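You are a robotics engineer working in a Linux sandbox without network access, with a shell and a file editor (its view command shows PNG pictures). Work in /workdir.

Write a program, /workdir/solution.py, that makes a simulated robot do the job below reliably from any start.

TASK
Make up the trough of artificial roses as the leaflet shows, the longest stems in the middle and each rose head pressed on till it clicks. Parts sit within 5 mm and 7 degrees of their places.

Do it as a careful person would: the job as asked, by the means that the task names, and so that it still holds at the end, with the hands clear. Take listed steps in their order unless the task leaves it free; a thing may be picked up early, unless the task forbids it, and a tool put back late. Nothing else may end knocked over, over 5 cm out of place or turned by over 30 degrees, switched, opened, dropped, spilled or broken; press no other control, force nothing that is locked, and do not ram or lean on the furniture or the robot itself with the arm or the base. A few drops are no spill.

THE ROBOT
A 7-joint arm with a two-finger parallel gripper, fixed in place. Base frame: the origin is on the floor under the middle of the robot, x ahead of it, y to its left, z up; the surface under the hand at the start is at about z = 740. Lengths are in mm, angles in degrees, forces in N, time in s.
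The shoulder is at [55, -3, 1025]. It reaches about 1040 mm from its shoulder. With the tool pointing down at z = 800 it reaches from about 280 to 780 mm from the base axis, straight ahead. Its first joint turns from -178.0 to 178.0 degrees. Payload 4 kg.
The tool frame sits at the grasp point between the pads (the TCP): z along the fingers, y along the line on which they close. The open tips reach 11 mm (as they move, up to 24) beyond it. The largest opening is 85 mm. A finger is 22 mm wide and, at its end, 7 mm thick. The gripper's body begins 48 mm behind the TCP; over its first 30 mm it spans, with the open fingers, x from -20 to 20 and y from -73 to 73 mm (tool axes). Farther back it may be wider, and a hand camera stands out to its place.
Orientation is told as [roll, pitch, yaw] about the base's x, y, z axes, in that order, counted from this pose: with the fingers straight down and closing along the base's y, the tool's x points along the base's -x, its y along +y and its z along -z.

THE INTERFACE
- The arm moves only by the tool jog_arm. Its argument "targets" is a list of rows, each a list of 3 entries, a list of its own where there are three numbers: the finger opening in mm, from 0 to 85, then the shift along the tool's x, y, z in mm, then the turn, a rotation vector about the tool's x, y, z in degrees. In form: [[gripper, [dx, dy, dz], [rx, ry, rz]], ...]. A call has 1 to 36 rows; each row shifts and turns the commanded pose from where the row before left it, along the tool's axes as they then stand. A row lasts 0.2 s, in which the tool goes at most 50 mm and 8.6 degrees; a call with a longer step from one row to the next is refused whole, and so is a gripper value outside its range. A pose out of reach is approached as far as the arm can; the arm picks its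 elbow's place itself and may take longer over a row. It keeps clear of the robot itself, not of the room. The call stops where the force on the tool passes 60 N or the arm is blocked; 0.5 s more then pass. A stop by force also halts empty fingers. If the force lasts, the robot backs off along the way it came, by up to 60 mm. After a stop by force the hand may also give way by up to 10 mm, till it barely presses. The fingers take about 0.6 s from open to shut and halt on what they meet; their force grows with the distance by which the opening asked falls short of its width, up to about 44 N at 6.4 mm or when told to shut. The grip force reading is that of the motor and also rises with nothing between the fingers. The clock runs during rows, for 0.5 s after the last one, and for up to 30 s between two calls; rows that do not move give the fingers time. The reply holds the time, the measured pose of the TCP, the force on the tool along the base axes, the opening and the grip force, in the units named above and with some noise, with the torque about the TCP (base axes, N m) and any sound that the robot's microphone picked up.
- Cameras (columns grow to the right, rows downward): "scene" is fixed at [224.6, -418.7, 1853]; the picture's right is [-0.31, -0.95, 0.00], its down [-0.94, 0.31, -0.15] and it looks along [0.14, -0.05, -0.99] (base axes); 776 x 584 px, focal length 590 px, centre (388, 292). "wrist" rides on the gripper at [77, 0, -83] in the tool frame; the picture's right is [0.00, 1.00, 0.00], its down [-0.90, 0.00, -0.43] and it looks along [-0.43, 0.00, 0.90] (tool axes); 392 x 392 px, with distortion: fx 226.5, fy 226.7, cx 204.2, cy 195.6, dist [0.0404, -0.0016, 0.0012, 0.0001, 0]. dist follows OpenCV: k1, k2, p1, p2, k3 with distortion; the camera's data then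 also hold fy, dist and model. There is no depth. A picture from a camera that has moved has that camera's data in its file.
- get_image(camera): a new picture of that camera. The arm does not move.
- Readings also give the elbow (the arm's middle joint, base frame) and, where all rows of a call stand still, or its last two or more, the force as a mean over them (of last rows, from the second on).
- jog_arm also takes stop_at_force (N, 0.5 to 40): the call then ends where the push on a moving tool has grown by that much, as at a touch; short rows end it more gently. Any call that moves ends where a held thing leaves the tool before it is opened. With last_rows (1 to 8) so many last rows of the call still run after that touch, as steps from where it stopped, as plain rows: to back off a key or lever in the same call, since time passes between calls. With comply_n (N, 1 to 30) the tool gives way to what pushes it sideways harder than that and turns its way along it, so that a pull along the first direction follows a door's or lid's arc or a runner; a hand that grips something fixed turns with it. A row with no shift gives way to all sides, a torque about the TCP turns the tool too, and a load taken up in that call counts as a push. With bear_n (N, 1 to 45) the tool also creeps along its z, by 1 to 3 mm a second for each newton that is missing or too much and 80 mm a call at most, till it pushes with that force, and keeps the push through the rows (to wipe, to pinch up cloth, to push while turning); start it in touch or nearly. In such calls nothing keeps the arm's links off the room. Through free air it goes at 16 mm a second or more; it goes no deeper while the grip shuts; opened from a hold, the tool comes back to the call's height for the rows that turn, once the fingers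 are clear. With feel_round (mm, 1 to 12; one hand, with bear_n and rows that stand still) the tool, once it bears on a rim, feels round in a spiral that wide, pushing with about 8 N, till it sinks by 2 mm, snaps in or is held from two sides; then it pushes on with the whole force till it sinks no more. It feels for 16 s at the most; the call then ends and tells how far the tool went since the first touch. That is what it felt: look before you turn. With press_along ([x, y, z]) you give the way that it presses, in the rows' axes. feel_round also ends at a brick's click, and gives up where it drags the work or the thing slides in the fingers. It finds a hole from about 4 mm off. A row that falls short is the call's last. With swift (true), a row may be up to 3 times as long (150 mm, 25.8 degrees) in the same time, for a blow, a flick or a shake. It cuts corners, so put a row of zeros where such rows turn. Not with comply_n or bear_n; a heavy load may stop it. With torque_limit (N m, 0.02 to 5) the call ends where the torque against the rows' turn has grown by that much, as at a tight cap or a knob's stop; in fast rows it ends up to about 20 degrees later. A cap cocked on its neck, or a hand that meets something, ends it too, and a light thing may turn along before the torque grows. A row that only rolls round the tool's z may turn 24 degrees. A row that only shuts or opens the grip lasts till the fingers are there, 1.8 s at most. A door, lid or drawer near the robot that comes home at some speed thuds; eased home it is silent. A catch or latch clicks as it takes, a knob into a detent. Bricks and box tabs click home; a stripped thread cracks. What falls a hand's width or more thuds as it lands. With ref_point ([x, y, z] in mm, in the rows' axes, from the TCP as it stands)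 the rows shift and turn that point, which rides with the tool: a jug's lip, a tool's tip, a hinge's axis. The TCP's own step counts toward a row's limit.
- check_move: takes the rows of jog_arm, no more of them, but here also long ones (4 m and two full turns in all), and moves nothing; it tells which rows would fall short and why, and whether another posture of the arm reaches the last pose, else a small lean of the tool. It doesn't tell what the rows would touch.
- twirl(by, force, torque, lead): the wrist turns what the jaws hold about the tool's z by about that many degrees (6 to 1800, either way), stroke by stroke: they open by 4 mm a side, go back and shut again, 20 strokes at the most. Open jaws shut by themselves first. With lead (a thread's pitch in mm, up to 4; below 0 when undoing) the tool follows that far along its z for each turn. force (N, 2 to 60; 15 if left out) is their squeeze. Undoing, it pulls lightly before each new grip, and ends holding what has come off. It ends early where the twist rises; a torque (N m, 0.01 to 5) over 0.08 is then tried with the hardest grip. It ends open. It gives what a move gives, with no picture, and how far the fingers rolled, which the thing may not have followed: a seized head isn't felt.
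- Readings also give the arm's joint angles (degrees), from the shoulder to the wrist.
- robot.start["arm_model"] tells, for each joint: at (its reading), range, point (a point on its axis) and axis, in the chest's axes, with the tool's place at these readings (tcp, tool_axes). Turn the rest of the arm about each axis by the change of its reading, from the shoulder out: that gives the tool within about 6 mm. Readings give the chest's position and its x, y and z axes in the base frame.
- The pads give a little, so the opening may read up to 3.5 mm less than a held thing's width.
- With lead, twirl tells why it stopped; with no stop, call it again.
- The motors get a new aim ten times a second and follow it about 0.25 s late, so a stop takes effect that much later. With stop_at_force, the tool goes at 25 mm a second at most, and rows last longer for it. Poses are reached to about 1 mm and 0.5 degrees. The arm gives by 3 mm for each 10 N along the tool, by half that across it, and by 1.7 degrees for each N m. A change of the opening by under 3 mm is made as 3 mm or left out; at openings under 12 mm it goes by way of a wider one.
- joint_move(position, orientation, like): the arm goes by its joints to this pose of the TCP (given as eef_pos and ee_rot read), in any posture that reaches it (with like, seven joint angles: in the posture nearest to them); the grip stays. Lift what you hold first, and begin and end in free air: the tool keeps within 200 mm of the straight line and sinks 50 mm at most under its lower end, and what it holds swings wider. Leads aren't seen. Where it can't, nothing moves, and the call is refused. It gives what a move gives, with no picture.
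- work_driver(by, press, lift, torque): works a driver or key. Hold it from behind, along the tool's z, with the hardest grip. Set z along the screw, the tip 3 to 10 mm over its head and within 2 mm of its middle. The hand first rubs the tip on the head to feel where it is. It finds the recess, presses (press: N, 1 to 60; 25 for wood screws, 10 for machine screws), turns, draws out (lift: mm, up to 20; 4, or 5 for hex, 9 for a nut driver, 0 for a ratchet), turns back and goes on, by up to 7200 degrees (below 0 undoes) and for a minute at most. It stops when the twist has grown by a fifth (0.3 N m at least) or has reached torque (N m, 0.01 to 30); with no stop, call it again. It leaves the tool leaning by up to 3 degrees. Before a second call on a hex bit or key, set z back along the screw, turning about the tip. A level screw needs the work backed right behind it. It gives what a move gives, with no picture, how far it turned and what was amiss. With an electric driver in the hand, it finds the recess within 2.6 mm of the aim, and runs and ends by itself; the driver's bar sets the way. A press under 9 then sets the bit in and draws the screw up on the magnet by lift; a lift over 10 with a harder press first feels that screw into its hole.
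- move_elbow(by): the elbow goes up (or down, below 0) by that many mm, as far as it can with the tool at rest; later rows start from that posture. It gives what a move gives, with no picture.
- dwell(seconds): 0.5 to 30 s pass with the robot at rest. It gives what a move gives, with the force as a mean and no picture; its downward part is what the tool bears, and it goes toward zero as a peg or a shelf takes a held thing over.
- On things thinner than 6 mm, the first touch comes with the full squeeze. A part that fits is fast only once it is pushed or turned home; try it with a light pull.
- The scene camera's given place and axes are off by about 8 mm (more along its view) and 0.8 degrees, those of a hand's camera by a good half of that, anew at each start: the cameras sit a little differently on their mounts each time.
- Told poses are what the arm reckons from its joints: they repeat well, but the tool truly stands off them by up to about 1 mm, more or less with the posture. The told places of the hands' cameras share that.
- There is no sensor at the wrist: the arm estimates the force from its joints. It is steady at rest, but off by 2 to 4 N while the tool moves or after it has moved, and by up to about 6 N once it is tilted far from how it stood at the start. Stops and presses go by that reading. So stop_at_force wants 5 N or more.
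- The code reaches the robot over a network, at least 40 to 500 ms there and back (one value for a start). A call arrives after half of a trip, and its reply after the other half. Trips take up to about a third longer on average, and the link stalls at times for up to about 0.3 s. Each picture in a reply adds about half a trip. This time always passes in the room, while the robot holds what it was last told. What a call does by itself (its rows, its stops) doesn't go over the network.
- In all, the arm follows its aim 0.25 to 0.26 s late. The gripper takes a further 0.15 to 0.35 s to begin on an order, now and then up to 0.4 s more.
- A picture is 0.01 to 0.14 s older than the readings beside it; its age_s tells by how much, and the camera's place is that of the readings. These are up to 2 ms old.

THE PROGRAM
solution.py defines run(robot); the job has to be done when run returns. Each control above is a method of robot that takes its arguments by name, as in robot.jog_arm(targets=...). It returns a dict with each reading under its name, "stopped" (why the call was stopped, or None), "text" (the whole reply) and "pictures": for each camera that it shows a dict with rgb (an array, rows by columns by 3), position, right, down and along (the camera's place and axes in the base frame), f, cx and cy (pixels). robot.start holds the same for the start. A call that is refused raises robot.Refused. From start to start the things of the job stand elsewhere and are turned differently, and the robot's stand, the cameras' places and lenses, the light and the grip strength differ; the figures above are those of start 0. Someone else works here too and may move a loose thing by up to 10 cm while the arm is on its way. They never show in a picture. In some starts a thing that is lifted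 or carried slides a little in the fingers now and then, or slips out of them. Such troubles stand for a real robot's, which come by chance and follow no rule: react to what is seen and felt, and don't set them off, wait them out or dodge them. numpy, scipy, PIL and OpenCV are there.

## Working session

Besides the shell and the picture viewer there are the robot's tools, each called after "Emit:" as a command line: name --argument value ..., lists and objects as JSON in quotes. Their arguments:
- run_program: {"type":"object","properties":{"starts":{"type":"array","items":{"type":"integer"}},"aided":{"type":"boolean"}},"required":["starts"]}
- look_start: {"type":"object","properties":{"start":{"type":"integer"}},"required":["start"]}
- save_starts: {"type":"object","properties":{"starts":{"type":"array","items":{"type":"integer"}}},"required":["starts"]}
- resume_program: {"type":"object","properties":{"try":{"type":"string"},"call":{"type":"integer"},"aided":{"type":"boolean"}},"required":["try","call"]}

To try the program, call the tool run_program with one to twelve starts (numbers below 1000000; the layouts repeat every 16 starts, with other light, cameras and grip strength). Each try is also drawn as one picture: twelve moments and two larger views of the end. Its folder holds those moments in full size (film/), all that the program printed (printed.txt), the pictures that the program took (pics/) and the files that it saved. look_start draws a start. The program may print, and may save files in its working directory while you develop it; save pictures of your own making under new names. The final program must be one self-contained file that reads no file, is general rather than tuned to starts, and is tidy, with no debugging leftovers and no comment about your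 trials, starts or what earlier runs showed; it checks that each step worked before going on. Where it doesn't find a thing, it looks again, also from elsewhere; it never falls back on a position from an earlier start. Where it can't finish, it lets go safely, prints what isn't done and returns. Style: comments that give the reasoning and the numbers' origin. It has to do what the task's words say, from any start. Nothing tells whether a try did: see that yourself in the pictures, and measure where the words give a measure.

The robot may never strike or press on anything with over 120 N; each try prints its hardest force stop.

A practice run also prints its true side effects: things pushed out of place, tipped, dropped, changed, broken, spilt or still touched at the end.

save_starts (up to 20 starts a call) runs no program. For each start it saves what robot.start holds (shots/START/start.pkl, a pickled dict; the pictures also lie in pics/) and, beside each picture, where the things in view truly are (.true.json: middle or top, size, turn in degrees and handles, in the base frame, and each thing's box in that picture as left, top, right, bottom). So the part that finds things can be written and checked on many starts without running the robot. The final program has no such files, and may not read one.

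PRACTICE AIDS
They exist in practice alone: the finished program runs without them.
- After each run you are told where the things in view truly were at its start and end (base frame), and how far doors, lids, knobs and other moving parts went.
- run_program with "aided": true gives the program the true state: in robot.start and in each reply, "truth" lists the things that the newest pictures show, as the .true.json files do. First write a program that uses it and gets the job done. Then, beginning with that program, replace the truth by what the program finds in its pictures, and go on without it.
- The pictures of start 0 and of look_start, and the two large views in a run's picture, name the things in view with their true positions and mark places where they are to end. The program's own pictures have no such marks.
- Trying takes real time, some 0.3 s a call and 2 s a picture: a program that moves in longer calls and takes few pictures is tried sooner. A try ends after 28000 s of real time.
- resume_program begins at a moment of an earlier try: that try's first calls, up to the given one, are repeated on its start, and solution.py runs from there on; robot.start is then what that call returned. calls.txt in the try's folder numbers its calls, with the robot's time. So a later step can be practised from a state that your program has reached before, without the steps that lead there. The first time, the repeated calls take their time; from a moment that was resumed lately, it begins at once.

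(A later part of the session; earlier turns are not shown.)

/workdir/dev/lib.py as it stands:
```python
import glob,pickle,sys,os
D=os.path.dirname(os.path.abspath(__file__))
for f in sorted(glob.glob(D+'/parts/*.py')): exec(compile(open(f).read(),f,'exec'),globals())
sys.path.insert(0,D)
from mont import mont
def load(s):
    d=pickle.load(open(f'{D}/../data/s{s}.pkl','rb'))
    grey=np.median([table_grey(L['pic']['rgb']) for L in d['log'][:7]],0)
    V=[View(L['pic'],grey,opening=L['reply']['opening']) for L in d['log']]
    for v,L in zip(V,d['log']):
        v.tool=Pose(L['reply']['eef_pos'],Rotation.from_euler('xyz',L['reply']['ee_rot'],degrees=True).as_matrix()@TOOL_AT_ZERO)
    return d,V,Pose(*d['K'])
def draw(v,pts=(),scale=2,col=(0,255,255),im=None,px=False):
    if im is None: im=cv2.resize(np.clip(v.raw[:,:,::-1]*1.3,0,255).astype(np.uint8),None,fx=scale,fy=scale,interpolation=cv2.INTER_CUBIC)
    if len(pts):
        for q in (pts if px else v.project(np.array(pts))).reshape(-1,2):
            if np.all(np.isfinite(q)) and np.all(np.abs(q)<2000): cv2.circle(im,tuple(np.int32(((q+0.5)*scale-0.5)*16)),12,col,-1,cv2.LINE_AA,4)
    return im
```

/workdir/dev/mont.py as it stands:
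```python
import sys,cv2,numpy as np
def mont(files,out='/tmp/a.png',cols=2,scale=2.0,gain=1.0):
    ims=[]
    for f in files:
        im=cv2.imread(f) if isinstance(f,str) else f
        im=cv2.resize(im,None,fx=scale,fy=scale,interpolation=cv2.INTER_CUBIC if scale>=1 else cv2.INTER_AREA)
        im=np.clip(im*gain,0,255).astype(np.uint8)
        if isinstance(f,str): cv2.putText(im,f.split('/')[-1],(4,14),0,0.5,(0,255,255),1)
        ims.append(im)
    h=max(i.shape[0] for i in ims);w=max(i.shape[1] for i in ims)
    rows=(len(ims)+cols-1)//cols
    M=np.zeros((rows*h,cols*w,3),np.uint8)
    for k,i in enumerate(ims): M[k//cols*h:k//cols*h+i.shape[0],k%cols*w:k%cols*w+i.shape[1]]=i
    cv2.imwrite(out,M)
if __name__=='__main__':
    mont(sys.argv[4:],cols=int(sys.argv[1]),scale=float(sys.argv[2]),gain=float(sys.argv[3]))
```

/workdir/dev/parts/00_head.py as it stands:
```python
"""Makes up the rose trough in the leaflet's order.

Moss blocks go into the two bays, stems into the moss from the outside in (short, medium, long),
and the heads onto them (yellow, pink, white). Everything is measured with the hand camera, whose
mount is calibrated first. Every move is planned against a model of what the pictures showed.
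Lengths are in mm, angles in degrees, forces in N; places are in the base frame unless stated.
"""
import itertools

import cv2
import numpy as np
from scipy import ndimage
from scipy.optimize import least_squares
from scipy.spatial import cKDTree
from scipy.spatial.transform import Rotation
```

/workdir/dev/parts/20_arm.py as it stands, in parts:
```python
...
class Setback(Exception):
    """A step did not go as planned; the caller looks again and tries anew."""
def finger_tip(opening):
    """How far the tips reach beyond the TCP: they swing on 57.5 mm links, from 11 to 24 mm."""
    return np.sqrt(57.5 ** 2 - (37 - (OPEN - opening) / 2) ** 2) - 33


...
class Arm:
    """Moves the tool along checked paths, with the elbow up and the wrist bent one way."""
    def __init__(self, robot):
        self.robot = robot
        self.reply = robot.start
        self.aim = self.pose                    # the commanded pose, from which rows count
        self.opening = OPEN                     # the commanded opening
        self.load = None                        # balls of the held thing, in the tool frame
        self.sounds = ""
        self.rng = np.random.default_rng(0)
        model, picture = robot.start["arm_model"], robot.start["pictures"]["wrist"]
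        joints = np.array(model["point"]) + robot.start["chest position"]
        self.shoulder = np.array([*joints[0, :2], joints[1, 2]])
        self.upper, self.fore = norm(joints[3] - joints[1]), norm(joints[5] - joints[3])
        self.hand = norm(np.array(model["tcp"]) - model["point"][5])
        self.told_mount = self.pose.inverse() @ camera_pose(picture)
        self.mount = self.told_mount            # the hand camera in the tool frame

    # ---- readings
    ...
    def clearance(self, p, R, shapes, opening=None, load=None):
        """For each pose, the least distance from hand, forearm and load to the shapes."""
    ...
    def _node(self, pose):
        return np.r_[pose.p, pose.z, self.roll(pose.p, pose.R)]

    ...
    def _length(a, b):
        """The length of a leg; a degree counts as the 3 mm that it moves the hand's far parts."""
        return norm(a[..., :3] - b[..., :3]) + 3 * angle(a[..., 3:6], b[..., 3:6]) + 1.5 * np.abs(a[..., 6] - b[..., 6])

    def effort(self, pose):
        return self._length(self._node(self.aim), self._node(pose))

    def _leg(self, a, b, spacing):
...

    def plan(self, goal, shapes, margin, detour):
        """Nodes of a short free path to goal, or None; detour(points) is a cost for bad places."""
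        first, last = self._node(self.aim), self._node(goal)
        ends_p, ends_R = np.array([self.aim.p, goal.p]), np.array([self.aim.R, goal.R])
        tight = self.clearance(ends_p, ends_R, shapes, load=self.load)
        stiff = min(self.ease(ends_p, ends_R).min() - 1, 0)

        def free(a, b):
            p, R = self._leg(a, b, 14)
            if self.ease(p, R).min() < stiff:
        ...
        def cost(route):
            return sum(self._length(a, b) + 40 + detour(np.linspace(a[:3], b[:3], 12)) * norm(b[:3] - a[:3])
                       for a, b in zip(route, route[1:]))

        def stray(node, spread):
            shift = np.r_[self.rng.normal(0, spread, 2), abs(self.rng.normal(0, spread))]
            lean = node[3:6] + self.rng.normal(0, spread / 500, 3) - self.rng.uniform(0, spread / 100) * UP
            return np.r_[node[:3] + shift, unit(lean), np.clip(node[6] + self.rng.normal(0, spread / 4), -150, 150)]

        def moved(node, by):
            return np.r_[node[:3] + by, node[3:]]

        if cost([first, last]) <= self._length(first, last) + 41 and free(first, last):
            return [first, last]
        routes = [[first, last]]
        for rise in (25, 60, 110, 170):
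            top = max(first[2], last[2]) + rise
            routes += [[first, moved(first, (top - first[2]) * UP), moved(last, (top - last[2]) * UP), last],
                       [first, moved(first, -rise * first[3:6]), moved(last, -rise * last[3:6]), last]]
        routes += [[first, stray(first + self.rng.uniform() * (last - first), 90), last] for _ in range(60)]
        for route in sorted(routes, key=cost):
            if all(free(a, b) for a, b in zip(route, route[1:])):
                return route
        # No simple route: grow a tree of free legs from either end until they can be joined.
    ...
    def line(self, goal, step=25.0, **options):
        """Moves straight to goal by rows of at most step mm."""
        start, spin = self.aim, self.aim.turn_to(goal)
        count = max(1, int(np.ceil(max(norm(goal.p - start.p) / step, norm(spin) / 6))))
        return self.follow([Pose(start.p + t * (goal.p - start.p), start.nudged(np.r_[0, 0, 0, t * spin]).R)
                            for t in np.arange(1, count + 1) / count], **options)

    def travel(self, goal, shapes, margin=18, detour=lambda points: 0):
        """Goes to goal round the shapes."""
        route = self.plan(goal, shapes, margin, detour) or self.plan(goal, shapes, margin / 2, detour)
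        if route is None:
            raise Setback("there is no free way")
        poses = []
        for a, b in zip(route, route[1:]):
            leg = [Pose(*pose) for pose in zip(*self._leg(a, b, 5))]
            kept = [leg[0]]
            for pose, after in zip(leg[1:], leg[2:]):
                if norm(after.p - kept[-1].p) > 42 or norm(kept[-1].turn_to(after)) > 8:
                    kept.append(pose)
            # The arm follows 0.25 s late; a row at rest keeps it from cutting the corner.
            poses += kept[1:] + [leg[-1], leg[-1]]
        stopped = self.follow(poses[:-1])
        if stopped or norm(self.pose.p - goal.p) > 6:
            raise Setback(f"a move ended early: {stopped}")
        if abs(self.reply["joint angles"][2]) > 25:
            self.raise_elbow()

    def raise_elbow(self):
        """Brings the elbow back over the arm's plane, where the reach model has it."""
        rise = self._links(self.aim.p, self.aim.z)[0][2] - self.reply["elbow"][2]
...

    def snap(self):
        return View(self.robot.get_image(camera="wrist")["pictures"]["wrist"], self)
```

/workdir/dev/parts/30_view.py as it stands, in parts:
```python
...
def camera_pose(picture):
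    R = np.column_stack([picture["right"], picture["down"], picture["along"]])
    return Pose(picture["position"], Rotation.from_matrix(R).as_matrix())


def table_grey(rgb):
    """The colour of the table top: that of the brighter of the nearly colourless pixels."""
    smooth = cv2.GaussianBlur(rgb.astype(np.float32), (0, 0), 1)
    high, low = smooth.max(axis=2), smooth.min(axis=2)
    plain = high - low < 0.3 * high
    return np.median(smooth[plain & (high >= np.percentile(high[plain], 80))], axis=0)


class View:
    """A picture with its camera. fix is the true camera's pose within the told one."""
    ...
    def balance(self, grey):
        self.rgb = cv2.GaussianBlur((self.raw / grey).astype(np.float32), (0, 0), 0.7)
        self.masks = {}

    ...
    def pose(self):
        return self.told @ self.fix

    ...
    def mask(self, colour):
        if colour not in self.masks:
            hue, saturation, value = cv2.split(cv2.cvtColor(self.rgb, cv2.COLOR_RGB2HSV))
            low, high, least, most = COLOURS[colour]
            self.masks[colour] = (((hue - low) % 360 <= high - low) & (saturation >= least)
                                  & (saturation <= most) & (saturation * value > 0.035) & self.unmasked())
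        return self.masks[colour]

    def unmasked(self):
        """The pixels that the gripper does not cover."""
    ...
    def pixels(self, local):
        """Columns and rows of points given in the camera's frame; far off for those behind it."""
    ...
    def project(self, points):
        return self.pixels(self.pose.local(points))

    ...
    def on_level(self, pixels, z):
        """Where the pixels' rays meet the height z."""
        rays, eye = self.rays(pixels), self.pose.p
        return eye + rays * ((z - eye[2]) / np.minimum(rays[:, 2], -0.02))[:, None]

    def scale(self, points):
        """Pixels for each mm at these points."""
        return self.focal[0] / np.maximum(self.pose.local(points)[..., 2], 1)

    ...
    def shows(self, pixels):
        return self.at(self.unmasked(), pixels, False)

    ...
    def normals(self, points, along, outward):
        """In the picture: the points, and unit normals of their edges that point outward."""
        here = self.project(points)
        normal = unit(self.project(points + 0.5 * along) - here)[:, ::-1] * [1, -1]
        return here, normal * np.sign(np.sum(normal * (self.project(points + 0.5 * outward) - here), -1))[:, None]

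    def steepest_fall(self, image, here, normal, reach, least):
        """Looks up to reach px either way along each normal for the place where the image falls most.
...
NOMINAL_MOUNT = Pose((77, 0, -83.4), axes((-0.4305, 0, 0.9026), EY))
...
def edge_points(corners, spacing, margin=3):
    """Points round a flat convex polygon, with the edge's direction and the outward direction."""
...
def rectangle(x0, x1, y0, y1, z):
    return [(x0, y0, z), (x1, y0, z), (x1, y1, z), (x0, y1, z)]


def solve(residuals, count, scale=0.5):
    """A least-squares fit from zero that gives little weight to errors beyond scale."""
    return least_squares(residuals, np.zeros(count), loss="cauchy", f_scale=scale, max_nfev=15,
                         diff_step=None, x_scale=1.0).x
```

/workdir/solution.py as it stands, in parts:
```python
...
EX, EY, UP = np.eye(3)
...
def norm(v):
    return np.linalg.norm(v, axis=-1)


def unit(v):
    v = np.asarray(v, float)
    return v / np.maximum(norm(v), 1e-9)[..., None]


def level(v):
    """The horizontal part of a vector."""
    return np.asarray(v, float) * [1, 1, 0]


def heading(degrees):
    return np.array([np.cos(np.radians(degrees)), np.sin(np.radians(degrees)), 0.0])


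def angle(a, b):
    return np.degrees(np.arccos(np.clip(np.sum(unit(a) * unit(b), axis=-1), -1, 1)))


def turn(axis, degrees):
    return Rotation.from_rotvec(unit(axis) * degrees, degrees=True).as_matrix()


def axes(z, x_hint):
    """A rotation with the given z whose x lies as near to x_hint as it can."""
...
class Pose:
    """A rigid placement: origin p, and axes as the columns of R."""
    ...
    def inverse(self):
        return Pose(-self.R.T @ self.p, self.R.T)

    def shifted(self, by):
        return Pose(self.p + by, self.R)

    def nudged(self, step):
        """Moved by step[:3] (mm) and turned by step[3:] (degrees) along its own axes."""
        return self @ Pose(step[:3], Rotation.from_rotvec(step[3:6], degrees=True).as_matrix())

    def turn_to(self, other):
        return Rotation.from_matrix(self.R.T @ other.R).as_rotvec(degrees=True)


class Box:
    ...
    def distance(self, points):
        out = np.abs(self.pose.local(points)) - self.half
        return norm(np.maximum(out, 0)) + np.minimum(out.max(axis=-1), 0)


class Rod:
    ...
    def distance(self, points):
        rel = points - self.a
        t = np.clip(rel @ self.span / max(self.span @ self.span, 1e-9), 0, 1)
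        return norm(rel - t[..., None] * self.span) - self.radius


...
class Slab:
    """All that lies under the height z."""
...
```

View /tmp/a.png

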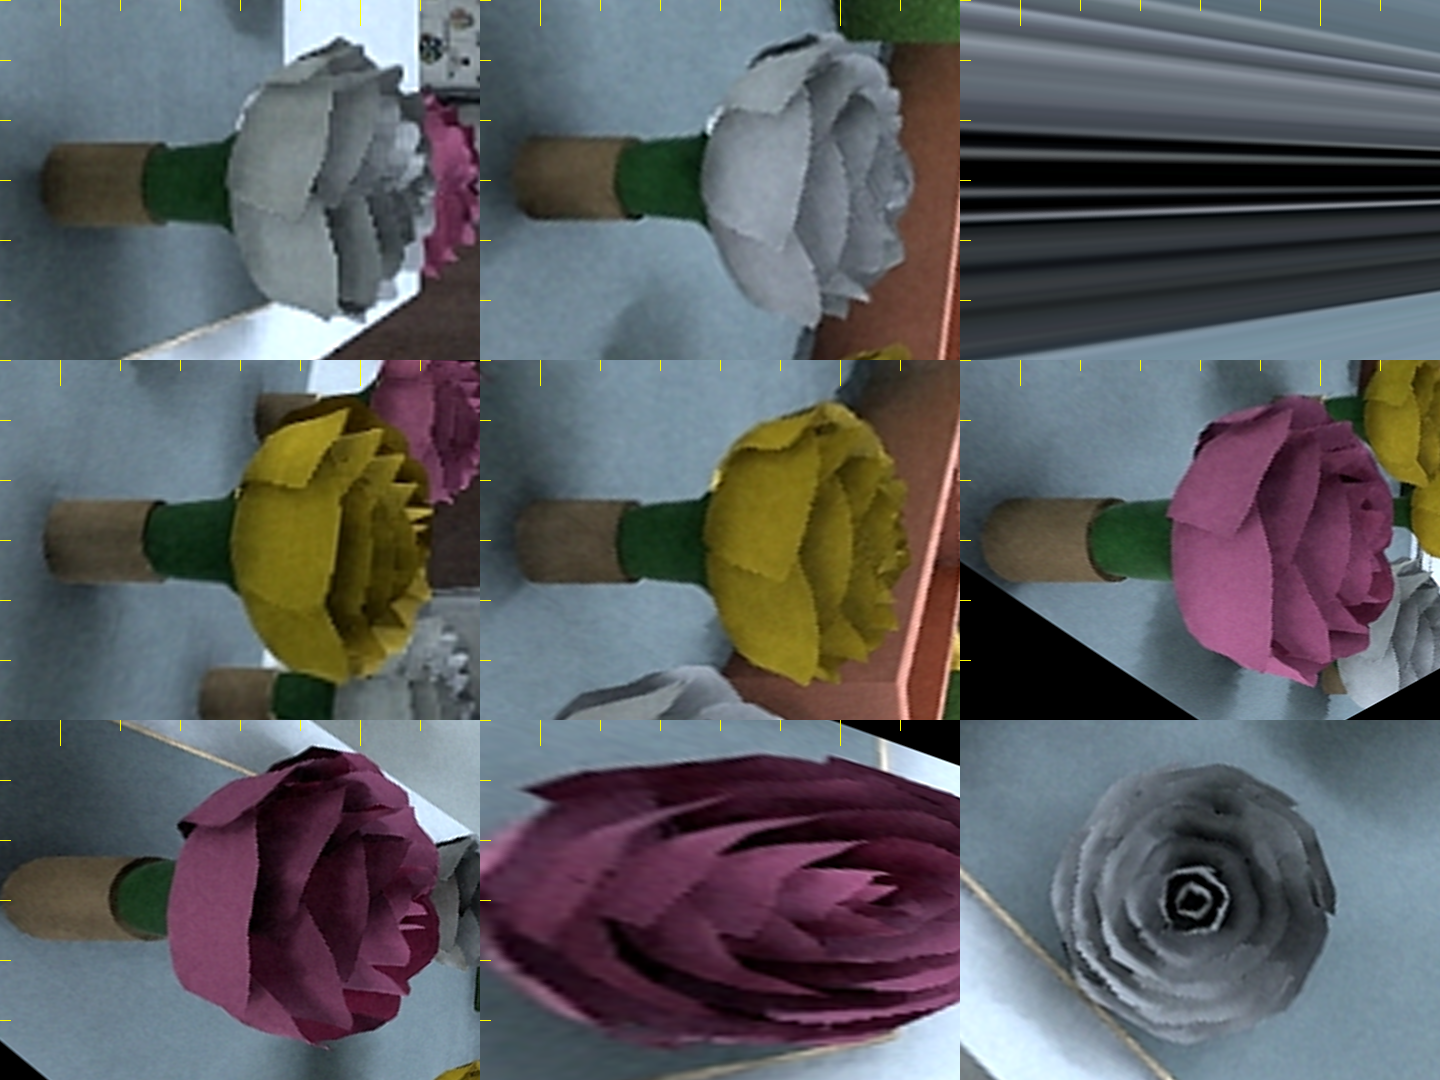

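```bash
cd /workdir; python3 - <<'E'
import re
p='dev/parts/30_view.py'; s=open(p).read()
i=s.index('def solve(')
s=s[:i]+'''def solve(residuals, x, give, scale):
    """Least squares in px that gives little weight to errors beyond scale.

    give tells how far from 0 each unknown may well be; that holds those that the pictures don't.
    """
    hold = 1 / np.square(give)
    for _ in range(5):
        errors = residuals(x)
        slopes = np.column_stack([(residuals(x + 0.01 * e) - errors) / 0.01 for e in np.eye(len(x))])
        weighed = slopes.T / (1 + (errors / scale) ** 2)
        x = x - np.linalg.solve(weighed @ slopes + np.diag(hold), weighed @ errors + hold * x)
    return x


class Edges:
    """Edge points of a model, matched with the edges in one picture."""

    def __init__(self, view, pose, image, outline, reach, least=0.012):
        points, along, outward = outline
        here, normal = view.normals(pose(points), along @ pose.R.T, outward @ pose.R.T)
        offset = view.steepest_fall(image, here, normal, reach, least)
        found = np.isfinite(offset)
        self.view, self.expected = view, np.count_nonzero(view.shows(here))
        self.points, self.normal = points[found], normal[found]
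        self.pixels = here[found] + offset[found, None] * self.normal

    def errors(self, pose):
        return np.sum((self.view.project(pose(self.points)) - self.pixels) * self.normal, axis=-1)


def agreement(edges, pose):
    """The share of the edge points in view that lie within 0.7 px of an edge in the picture."""
    close = sum(np.count_nonzero(np.abs(e.errors(pose)) < 0.7) for e in edges)
    return close / max(sum(e.expected for e in edges), 8)


def fit(thing, views, reaches, give):
    """Moves a thing so that its outline meets the pictures' edges; gives the agreement."""
    start, x = thing.pose, np.zeros(6)
    for reach in reaches:
        edges = [e for view in views for e in thing.edges(view, reach)]
        x = solve(lambda x: np.concatenate([e.errors(start.nudged(x)) for e in edges]), x, give, reach / 4)
        thing.pose = start.nudged(x)
    return agreement(edges, thing.pose)


def grid(*ranges):
    return np.stack(np.meshgrid(*ranges, indexing="ij"), axis=-1).astype(float)


def hidden(points, eye, shapes):
    """Which points the shapes hide from the eye."""
    sight = points[..., None, :] + unit(eye - points)[..., None, :] * np.arange(5, 150, 7)[:, None]
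    return np.any([shape.distance(sight).min(axis=-1) < 1 for shape in shapes], axis=0) & np.ones(sight.shape[:-2], bool)
'''
open(p,'w').write(s)
p='dev/parts/20_arm.py'; s=open(p).read()
s=s[:s.index('\n    def snap(self):')]
s=s.replace('''        model, picture = robot.start["arm_model"], robot.start["pictures"]["wrist"]
''','''        model = robot.start["arm_model"]
''').replace('''        self.told_mount = self.pose.inverse() @ camera_pose(picture)
        self.mount = self.told_mount            # the hand camera in the tool frame
''','''        self.mount = NOMINAL_MOUNT              # the hand camera in the tool frame
''').replace('''    def effort(self, pose):
        return self._length(self._node(self.aim), self._node(pose))
''','''    def effort(self, p, R, start=None):
        """How long the ways to these poses are, from start or from where the tool is."""
        nodes = np.concatenate([p, R[..., 2], self.roll(p, R)[..., None]], axis=-1)
        return self._length(self._node(start or self.aim), nodes)
''')
open(p,'w').write(s)
E
cat > dev/parts/40_eye.py <<'E'


# ---------------------------------------------------------------------------------------------
# The hand camera: where to look from, its calibration, and depth from three pictures
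# ---------------------------------------------------------------------------------------------
def finger_outline(opening):
    """Edges of the open fingers in the tool frame, each directed from its light to its dark side."""
    half, tip = opening / 2, finger_tip(opening)
    lines = [((-11, 0, -6), (-11, 0, -33), EX, 12), ((-6, 0, -0.86), (5, 0, -0.86), -UP, 4),
             ((11, 1.35, -6), (11, 1.35, -35), -EY, 12), ((11, 6.48, -18), (11, 6.48, -35), EY, 8),
             ((9, 0, -1.92), (9, 1.5, -1.92), -UP, 2), ((11, 2.6, -38.39), (11, 5.4, -38.39), -UP, 3)]
    rows = np.array([[point + (0, half, tip), unit(np.subtract(b, a)), dark]
                     for a, b, dark, count in lines for point in np.linspace(a, b, count)])
    return np.moveaxis(np.vstack([rows, rows * [1, -1, 1]]), 1, 0)


class Eye:
    """Takes pictures with the hand camera from places that the arm can safely reach."""

    def __init__(self, robot, arm):
        self.robot, self.arm = robot, arm
        self.grey, self.fix = None, Pose()

    def snap(self):
        view = View(self.robot.get_image(camera="wrist")["pictures"]["wrist"], self.grey, self.fix, self.arm.gap)
        view.tool = view.told @ NOMINAL_MOUNT.inverse()
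        return view

    def look(self, target, distance, tilts, shapes, earlier=(), axis=None, screens=(), roll=None, toward=None):
        """Takes a picture of the target points, from a direction unlike the earlier pictures'.

        tilts are the angles from the vertical to choose from. For a long thing, give its axis:
        then only the direction round that counts. screens are shapes that could hide the target.
        roll (of the last joint) and toward (the direction to the camera) are wishes.
        """
        arm, target = self.arm, np.atleast_2d(target)
        middle = target.mean(axis=0)
        backs = unit(np.array([heading(a) * np.sin(np.radians(t)) + UP * np.cos(np.radians(t))
                               for t in tilts for a in range(0, 360, 20)]))
        across = (lambda v: unit(v)) if axis is None else (lambda v: unit(np.cross(v, axis)))
        worth = np.zeros(len(backs))
        for view in earlier:
            likeness = across(backs) @ across(view.pose.p - middle)
            worth += 1200 * (np.abs(likeness) if axis is not None else np.maximum(likeness, 0)) ** 4
        if axis is not None:
            worth += 500 * (backs @ axis) ** 2
        if screens:
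            worth += 2500 * hidden(target, (middle + distance * backs)[:, None], screens).mean(axis=1)
        if toward is not None:
            worth += 25 * angle(backs, toward)
        # The fingers fill the picture's lower corners, so the target goes 4 to 20 degrees above its middle.
        rays = [arm.mount.R @ (0, -np.sin(np.radians(a)), np.cos(np.radians(a))) for a in (4, 12, 20)]
        spins = Rotation.from_euler("z", range(0, 360, 20), degrees=True).as_matrix()
        turns = np.array([spin @ axes(ray, EX).T for ray in rays for spin in spins])
        R = np.concatenate([axes(-back, EX) @ turns for back in backs])
        for farther in (1, 1.25, 1.6, 2.1):
            p = np.repeat(middle + farther * distance * backs, len(turns), axis=0) - R @ arm.mount.p
            ease = arm.ease(p, R)
            cost = np.repeat(worth, len(turns)) + arm.effort(p, R) + 15 * np.maximum(15 - ease, 0)
            if roll is not None:
                cost += 10 * np.abs(arm.roll(p, R) - roll)
            order = [k for k in np.argsort(cost) if ease[k] > 2]
            for batch in (order[at:at + 40] for at in range(0, len(order), 40)):
                clear = arm.clearance(p[batch], R[batch], shapes, load=arm.load) > 22
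                for k in np.array(batch)[clear][:1]:
                    if arm.travel(Pose(p[k], R[k]), shapes, must=False):
                        return self.snap()
        raise Setback("there is no place to look from")

    def around(self, count, target, distance, tilts, shapes, earlier=(), **wishes):
        """The earlier pictures and count more."""
        views = list(earlier)
        for _ in range(count):
            views.append(self.look(target, distance, tilts, shapes, views, **wishes))
        return views

    def calibrate(self, views, trough):
        """Finds how the camera truly sits; gives the agreement of the trough's edges.

        The trough's rim, seen with the hand turned different ways, must stay in one place, and
        the fingers must show where they are known to be.
        """
        self.grey = np.median([table_grey(view.raw) for view in views], axis=0)
        for view in views:
            view.balance(self.grey)
        hand = copy.copy(views[0])
        hand.told, hand.opening, hand.masks = NOMINAL_MOUNT, None, {}
        fingers = np.mean([view.rgb.mean(axis=2) for view in views], axis=0)
        start, x = trough.pose, np.r_[self.fix.p, Pose().turn_to(self.fix), np.zeros(6)]

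        def adopt(x):
            self.fix, trough.pose = Pose().nudged(x[:6]), start.nudged(x[6:])
            for view in views + [hand]:
                view.fix = self.fix

        def residuals(x):
            adopt(x)
            return np.concatenate([e.errors(trough.pose) for e in rim] + [2 * e.errors(Pose()) for e in own])

        for reach in (9, 7, 5, 4, 3, 3, 2, 2):
            adopt(x)
            rim = [e for view in views for e in trough.edges(view, reach)]
            # The fingers' edges lie 3 px apart, so they only join in once the fit is that close.
            own = [Edges(hand, Pose(), fingers, finger_outline(views[0].opening), reach, 0.01)] * (reach <= 3)
            x = solve(residuals, x, (8, 8, 8, 1, 1, 1) + trough.GIVE, reach / 4)
            for view in views:
                view.masks = {}
        adopt(x)
        self.arm.mount = NOMINAL_MOUNT @ self.fix
        return agreement(rim, trough.pose)


def relief(views):
    """Points on patterned surfaces, and their pixels, from three pictures taken close together.

    The other two are warped onto the first for one depth after another; a pixel's depth is the
    one at which its surroundings match both.
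    """
    first = views[0]
    matrix = np.array([[first.focal[0], 0, first.centre[0]], [0, first.focal[1], first.centre[1]], [0, 0, 1]])
    images = [cv2.undistort(np.sqrt(view.rgb.mean(axis=2)), matrix, view.dist) for view in views]
    shown = [cv2.undistort(np.float32(view.unmasked()), matrix, view.dist) for view in views]

    def mean(image):
        return cv2.blur(image, (7, 7))

    def spread(image):
        return np.sqrt(np.maximum(mean(image * image) - mean(image) ** 2, 0) + 0.004 ** 2)

    nearness, scores = np.linspace(1 / 1200, 1 / 110, 100), []
    for w in nearness:
        matches = []
        for view, image, valid in list(zip(views, images, shown))[1:]:
            step = view.pose.inverse() @ first.pose
            warp = matrix @ (step.R + np.outer(step.p, UP) * w) @ np.linalg.inv(matrix)
            image, valid = (cv2.warpPerspective(i, warp, tuple(first.size), flags=cv2.INTER_LINEAR | cv2.WARP_INVERSE_MAP)
                            for i in (image, valid))
            match = (mean(image * images[0]) - mean(image) * mean(images[0])) / (spread(image) * spread(images[0]))
            matches.append(np.where(mean(valid * shown[0]) > 0.999, match, 0))
        scores.append(np.minimum(*matches))
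    scores = np.array(scores)
    best, top = scores.argmax(axis=0), scores.max(axis=0)
    rival = np.where(np.abs(np.arange(len(nearness))[:, None, None] - best) > 3, scores, -1).max(axis=0)
    depth = np.where((top > 0.8) & (top - rival > 0.08), best, -1).astype(np.int16)
    cv2.filterSpeckles(depth, -1, 80, 1)
    rows, columns = np.nonzero(depth > 0)
    local = np.c_[columns, rows, np.ones(len(rows))] @ np.linalg.inv(matrix).T / nearness[depth[rows, columns], None]
    return first.pose(local), first.pixels(local)
E
cat > dev/parts/50_things.py <<'E'


# ---------------------------------------------------------------------------------------------
# The kit's parts: their measures, and how they are found in pictures
# ---------------------------------------------------------------------------------------------
class Trough:
    """Its pose is the middle of the rim, with x along it and y away from the robot."""

    LENGTH, WIDTH, HEIGHT, DEPTH = 324, 70, 46, 38
    BAYS = (-77.0, 77.0)                        # the bays' middles; each is 150.3 by 51.7
    GIVE = (20, 20, 10, 0.001, 0.001, 5)        # it stands level

    def __init__(self, pose):
        self.pose, self.screens = pose, []

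    def shapes(self):
        return [Box(self.pose.shifted(-self.HEIGHT / 2 * UP), (self.LENGTH, self.WIDTH, self.HEIGHT))]

    def edges(self, view, reach):
        """The rim is lighter in red than what lies beside it, inside and out."""
        outer = edge_points(rectangle(-162, 162, -35, 35, 0), 6)
        inner = edge_points(rectangle(-152.3, 152.3, -25.85, 25.85, 0), 6) * [[[1]], [[1]], [[-1]]]
        outline = np.concatenate([outer, inner], axis=1)
        points = self.pose(outline[0])
        here, normal = view.normals(points, outline[1] @ self.pose.R.T, outline[2] @ self.pose.R.T)
        # A wall that shows as a narrow strip would blur into the edge above it.
        wall = np.sum((view.project(points - self.DEPTH * UP) - here) * normal, axis=-1)
        keep = ((wall < 0.3) | (wall > 5) | (reach > 4)) & ~hidden(points, view.pose.p, self.screens)
        return [Edges(view, self.pose, view.rgb[..., 0], outline[:, keep], reach, 0.02)]

    @classmethod
    def find(cls, view, rim):
        """The trough if the picture shows all of it, and the middle of what clay colour it shows."""
        count, labels, stats, _ = cv2.connectedComponentsWithStats(np.uint8(view.mask("clay")))
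        glimpse = None
        for k in sorted(range(1, count), key=lambda k: -stats[k, cv2.CC_STAT_AREA])[:5]:
            points = view.on_level(np.argwhere(labels == k)[:, ::-1], rim - cls.HEIGHT / 4)
            if len(points) < 150 or norm(level(np.median(points, axis=0))) > 1000:
                continue
            middle, sides, yaw = cv2.minAreaRect(np.float32(points[:, :2]))
            if abs(max(sides) - cls.LENGTH) < 35 and -15 < min(sides) - cls.WIDTH < 45:
                x = heading(yaw + 90 * (sides[1] > sides[0]))
                return cls(Pose((*middle, rim), axes(UP, x * np.sign(np.cross(x, (*middle, 0))[2])))), None
            if glimpse is None and min(sides) < 2 * cls.WIDTH:
                glimpse = np.array([*middle, rim])
        return None, glimpse
E
python3 - <<'E'
p='/workdir/dev/parts/00_head.py'; s=open(p).read()
s=s.replace('import itertools','import copy\nimport itertools').replace('from scipy.optimize import least_squares\n','')
open(p,'w').write(s)
p='/workdir/dev/parts/20_arm.py'; s=open(p).read()
s=s.replace('''    def travel(self, goal, shapes, margin=18, detour=lambda points: 0):
        """Goes to goal round the shapes."""
        route = self.plan(goal, shapes, margin, detour) or self.plan(goal, shapes, margin / 2, detour)
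        if route is None:
            raise Setback("there is no free way")
''','''    def travel(self, goal, shapes, must=True):
        """Goes to goal round the shapes; tells whether there was a way."""
        route = self.plan(goal, shapes, 18) or self.plan(goal, shapes, 9)
        if route is None:
            if must:
                raise Setback("there is no free way")
            return False
''').replace('''            self.raise_elbow()

''','''            self.raise_elbow()
        return True

''').replace('''    def plan(self, goal, shapes, margin, detour):
        """Nodes of a short free path to goal, or None; detour(points) is a cost for bad places."""''','''    def plan(self, goal, shapes, margin):
        """Nodes of a short free path to goal, or None."""''').replace('''            return sum(self._length(a, b) + 40 + detour(np.linspace(a[:3], b[:3], 12)) * norm(b[:3] - a[:3])
                       for a, b in zip(route, route[1:]))
''','''            return sum(self._length(a, b) + 40 for a, b in zip(route, route[1:]))
''').replace('''        if cost([first, last]) <= self._length(first, last) + 41 and free(first, last):
            return [first, last]
        routes = [[first, last]]
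''','''        if free(first, last):
            return [first, last]
        routes = []
''')
open(p,'w').write(s)
E
cat > dev/parts/60_job.py <<'E'


TABLE = 740.0


class Job:
    def __init__(self, robot):
        self.arm = Arm(robot)
        self.eye = Eye(robot, self.arm)
        self.table = TABLE

    def find_trough(self):
        """Looks over the table from high up, ahead first and then farther to either side."""
        arm, eye, high = self.arm, self.eye, [Slab(self.table + 300)]
        out = unit(level(arm.aim.p - arm.shoulder))
        arm.line(Pose(level(arm.aim.p - 30 * out) + (self.table + 360) * UP, arm.aim.R))
        for swing in (0, -40, 40, -80, 80, -20, 20, -120, 120):
            way = turn(UP, swing) @ out
            aim = level(arm.shoulder) + 580 * way + self.table * UP
            for _ in range(3):
                view = eye.look(aim, 520, (10, 20), high, toward=UP - 0.25 * way, roll=0 if swing else None)
                trough, aim = Trough.find(view, self.table + 55)
                if trough:
                    return trough, view
                if aim is None:
                    break
        raise Setback("the trough is not to be seen")

    def survey(self):
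        arm, eye, high = self.arm, self.eye, [Slab(self.table + 300)]
        self.trough, view = self.find_trough()
        views, triples = [view], []
        frame = Pose(level(self.trough.pose.p) + self.table * UP, self.trough.pose.R)
        for u, v, roll in ((240, 90, 90), (0, 40, 0), (-240, 20, -90)):
            triple = [eye.look(frame((u, v, 0)), 500, (12, 22), high, toward=frame.R @ (0, -0.3, 1), roll=roll)]
            start, inward = arm.aim, unit(level(arm.shoulder - arm.aim.p))
            for side in (1, -1):
                arm.line(start.shifted(turn(UP, 45 * side) @ inward * 45))
                triple.append(eye.snap())
            triples.append(triple)
            views += triple
        print('cal', eye.calibrate(views, self.trough), eye.fix.p.round(1), Pose().turn_to(eye.fix).round(2), self.trough.pose.p.round(1))
        shapes = [Slab(self.table + 215), Box(frame @ Pose((280, 330, 130)), (480, 250, 280))]
        more = eye.around(5, frame((-270, -60, 50)), 380, (30, 42), shapes)
        shapes = [Slab(self.table + 90), Box(frame @ Pose((-260, -100, 100)), (130, 220, 200)), shapes[1]]
        close = [eye.look(self.trough.pose.p, 300, (15, 30), shapes, toward=frame.R @ (x, -0.3, 1), roll=roll) for x, roll in ((-0.4, -100), (0, 0), (0.4, 100))]
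        print('cal', eye.calibrate(views + close, self.trough), eye.fix.p.round(1), Pose().turn_to(eye.fix).round(2), self.trough.pose.p.round(1))
        eye.around(3, frame((257, -106, 25)), 260, (58, 66), shapes)


def run(robot):
    Job(robot).survey()
E
cat > dev/debug.py <<'E'


# ---- development hooks
import pickle, time, traceback
LOG = []; _snap = Eye.snap; _run = run; _robot = [None]
def snap(self):
    reply = self.robot.get_image(camera="wrist")
    class R:
        get_image = staticmethod(lambda camera: reply)
    robot, self.robot = self.robot, R
    view = _snap(self); self.robot = robot
    LOG.append(dict(pic=reply["pictures"]["wrist"], reply={k: v for k, v in self.arm.reply.items() if k != 'pictures'},
                    truth=reply.get('truth'), fix=(self.fix.p, self.fix.R), grey=self.grey))
    view.n = len(LOG) - 1
    return view
Eye.snap = snap
def run(robot):
    t = time.process_time(); w = time.time()
    try:
        _run(robot)
    except Exception:
        print(traceback.format_exc()[-900:])
    pickle.dump(dict(log=LOG, start=robot.start), open('log.pkl', 'wb'))
    print('pics', len(LOG), 'cpu', round(time.process_time() - t), 'wall', round(time.time() - w), 'clock', LOG[-1]['reply']['clock'])
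E
cat > dev/build.sh <<'E'
#!/bin/bash
cd /workdir; cat dev/parts/*.py > solution.py
[ "$1" = final ] || cat dev/debug.py >> solution.py
python3 -m py_compile solution.py && wc -l solution.py
E
chmod +x dev/build.sh; dev/build.sh
cat > /tmp/m.py <<'E'
import sys,time; sys.path.insert(0,'/workdir/dev')
from lib import *
res=pickle.load(open('/tmp/cal.pkl','rb'))
class A: pass
for s in (4,7,8,10,12,13,21,27):
    d,V,K=load(s)
    tr,g=Trough.find(V[1],795)
    if tr is None: print(s,'none',g); continue
    e=Eye(None,A()); t=time.time()
    p0=K.local(tr.pose.p).round(1)
    a=e.calibrate(V[1:7],tr)
    print(s,p0,round(a,2),(e.fix.p-res[s][0]).round(1),Pose(*res[s][:2]).turn_to(e.fix).round(2),(tr.pose.p-res[s][2]).round(1),K.turn_to(tr.pose).round(1),round(time.time()-t,1))
E
python3 /tmp/m.py
```

```text
872 solution.py
4 [-1.8  2.1 55. ] 0.97 [-0.6 -0.  -0.2] [-0.01  0.12 -0.04] [-0.  -0.1 -0. ] [-0.  -0.   0.1] 0.5
7 [-5.1 -0.5 55. ] 0.96 [-0.2  0.3 -0.1] [ 0.03  0.03 -0.  ] [-0.1  0.   0.1] [ 0.  -0.  -0.1] 0.5
8 [-6.4  1.8 55. ] 0.97 [-0.   0.5 -0.2] [ 0.08  0.03 -0.06] [-0.1 -0.  -0.1] [-0.  -0.   0.1] 0.5
10 [-1.7  5.6 55. ] 0.97 [-0.7  0.5  0.6] [ 0.12  0.12 -0.1 ] [ 0.2 -0.1 -0.8] [0.  0.  0.1] 0.5
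12 [ 2.7  6.2 55. ] 0.97 [-0.5  0.3  0.1] [ 0.06  0.09 -0.04] [ 0.  -0.1 -0.2] [-0. -0. -0.] 0.5
13 [ 0.5  6.5 55. ] 0.97 [-0.2  1.3 -0.3] [ 0.24  0.15 -0.27] [-0.2 -0.5  0.1] [ 0.  -0.   0.2] 0.5
21 [-0.9  0.1 55. ] 0.98 [ 0.5  0.4 -0.2] [ 0.08 -0.02 -0.22] [-0.1 -0.1  0.4] [-0.  -0.   0.1] 0.5
27 [ 1.6  0.5 55. ] 0.97 [-0.  -0.   0.2] [ 0.01  0.06 -0.22] [-0.  -0.3 -0.9] [-0.   0.   0.2] 0.5
```

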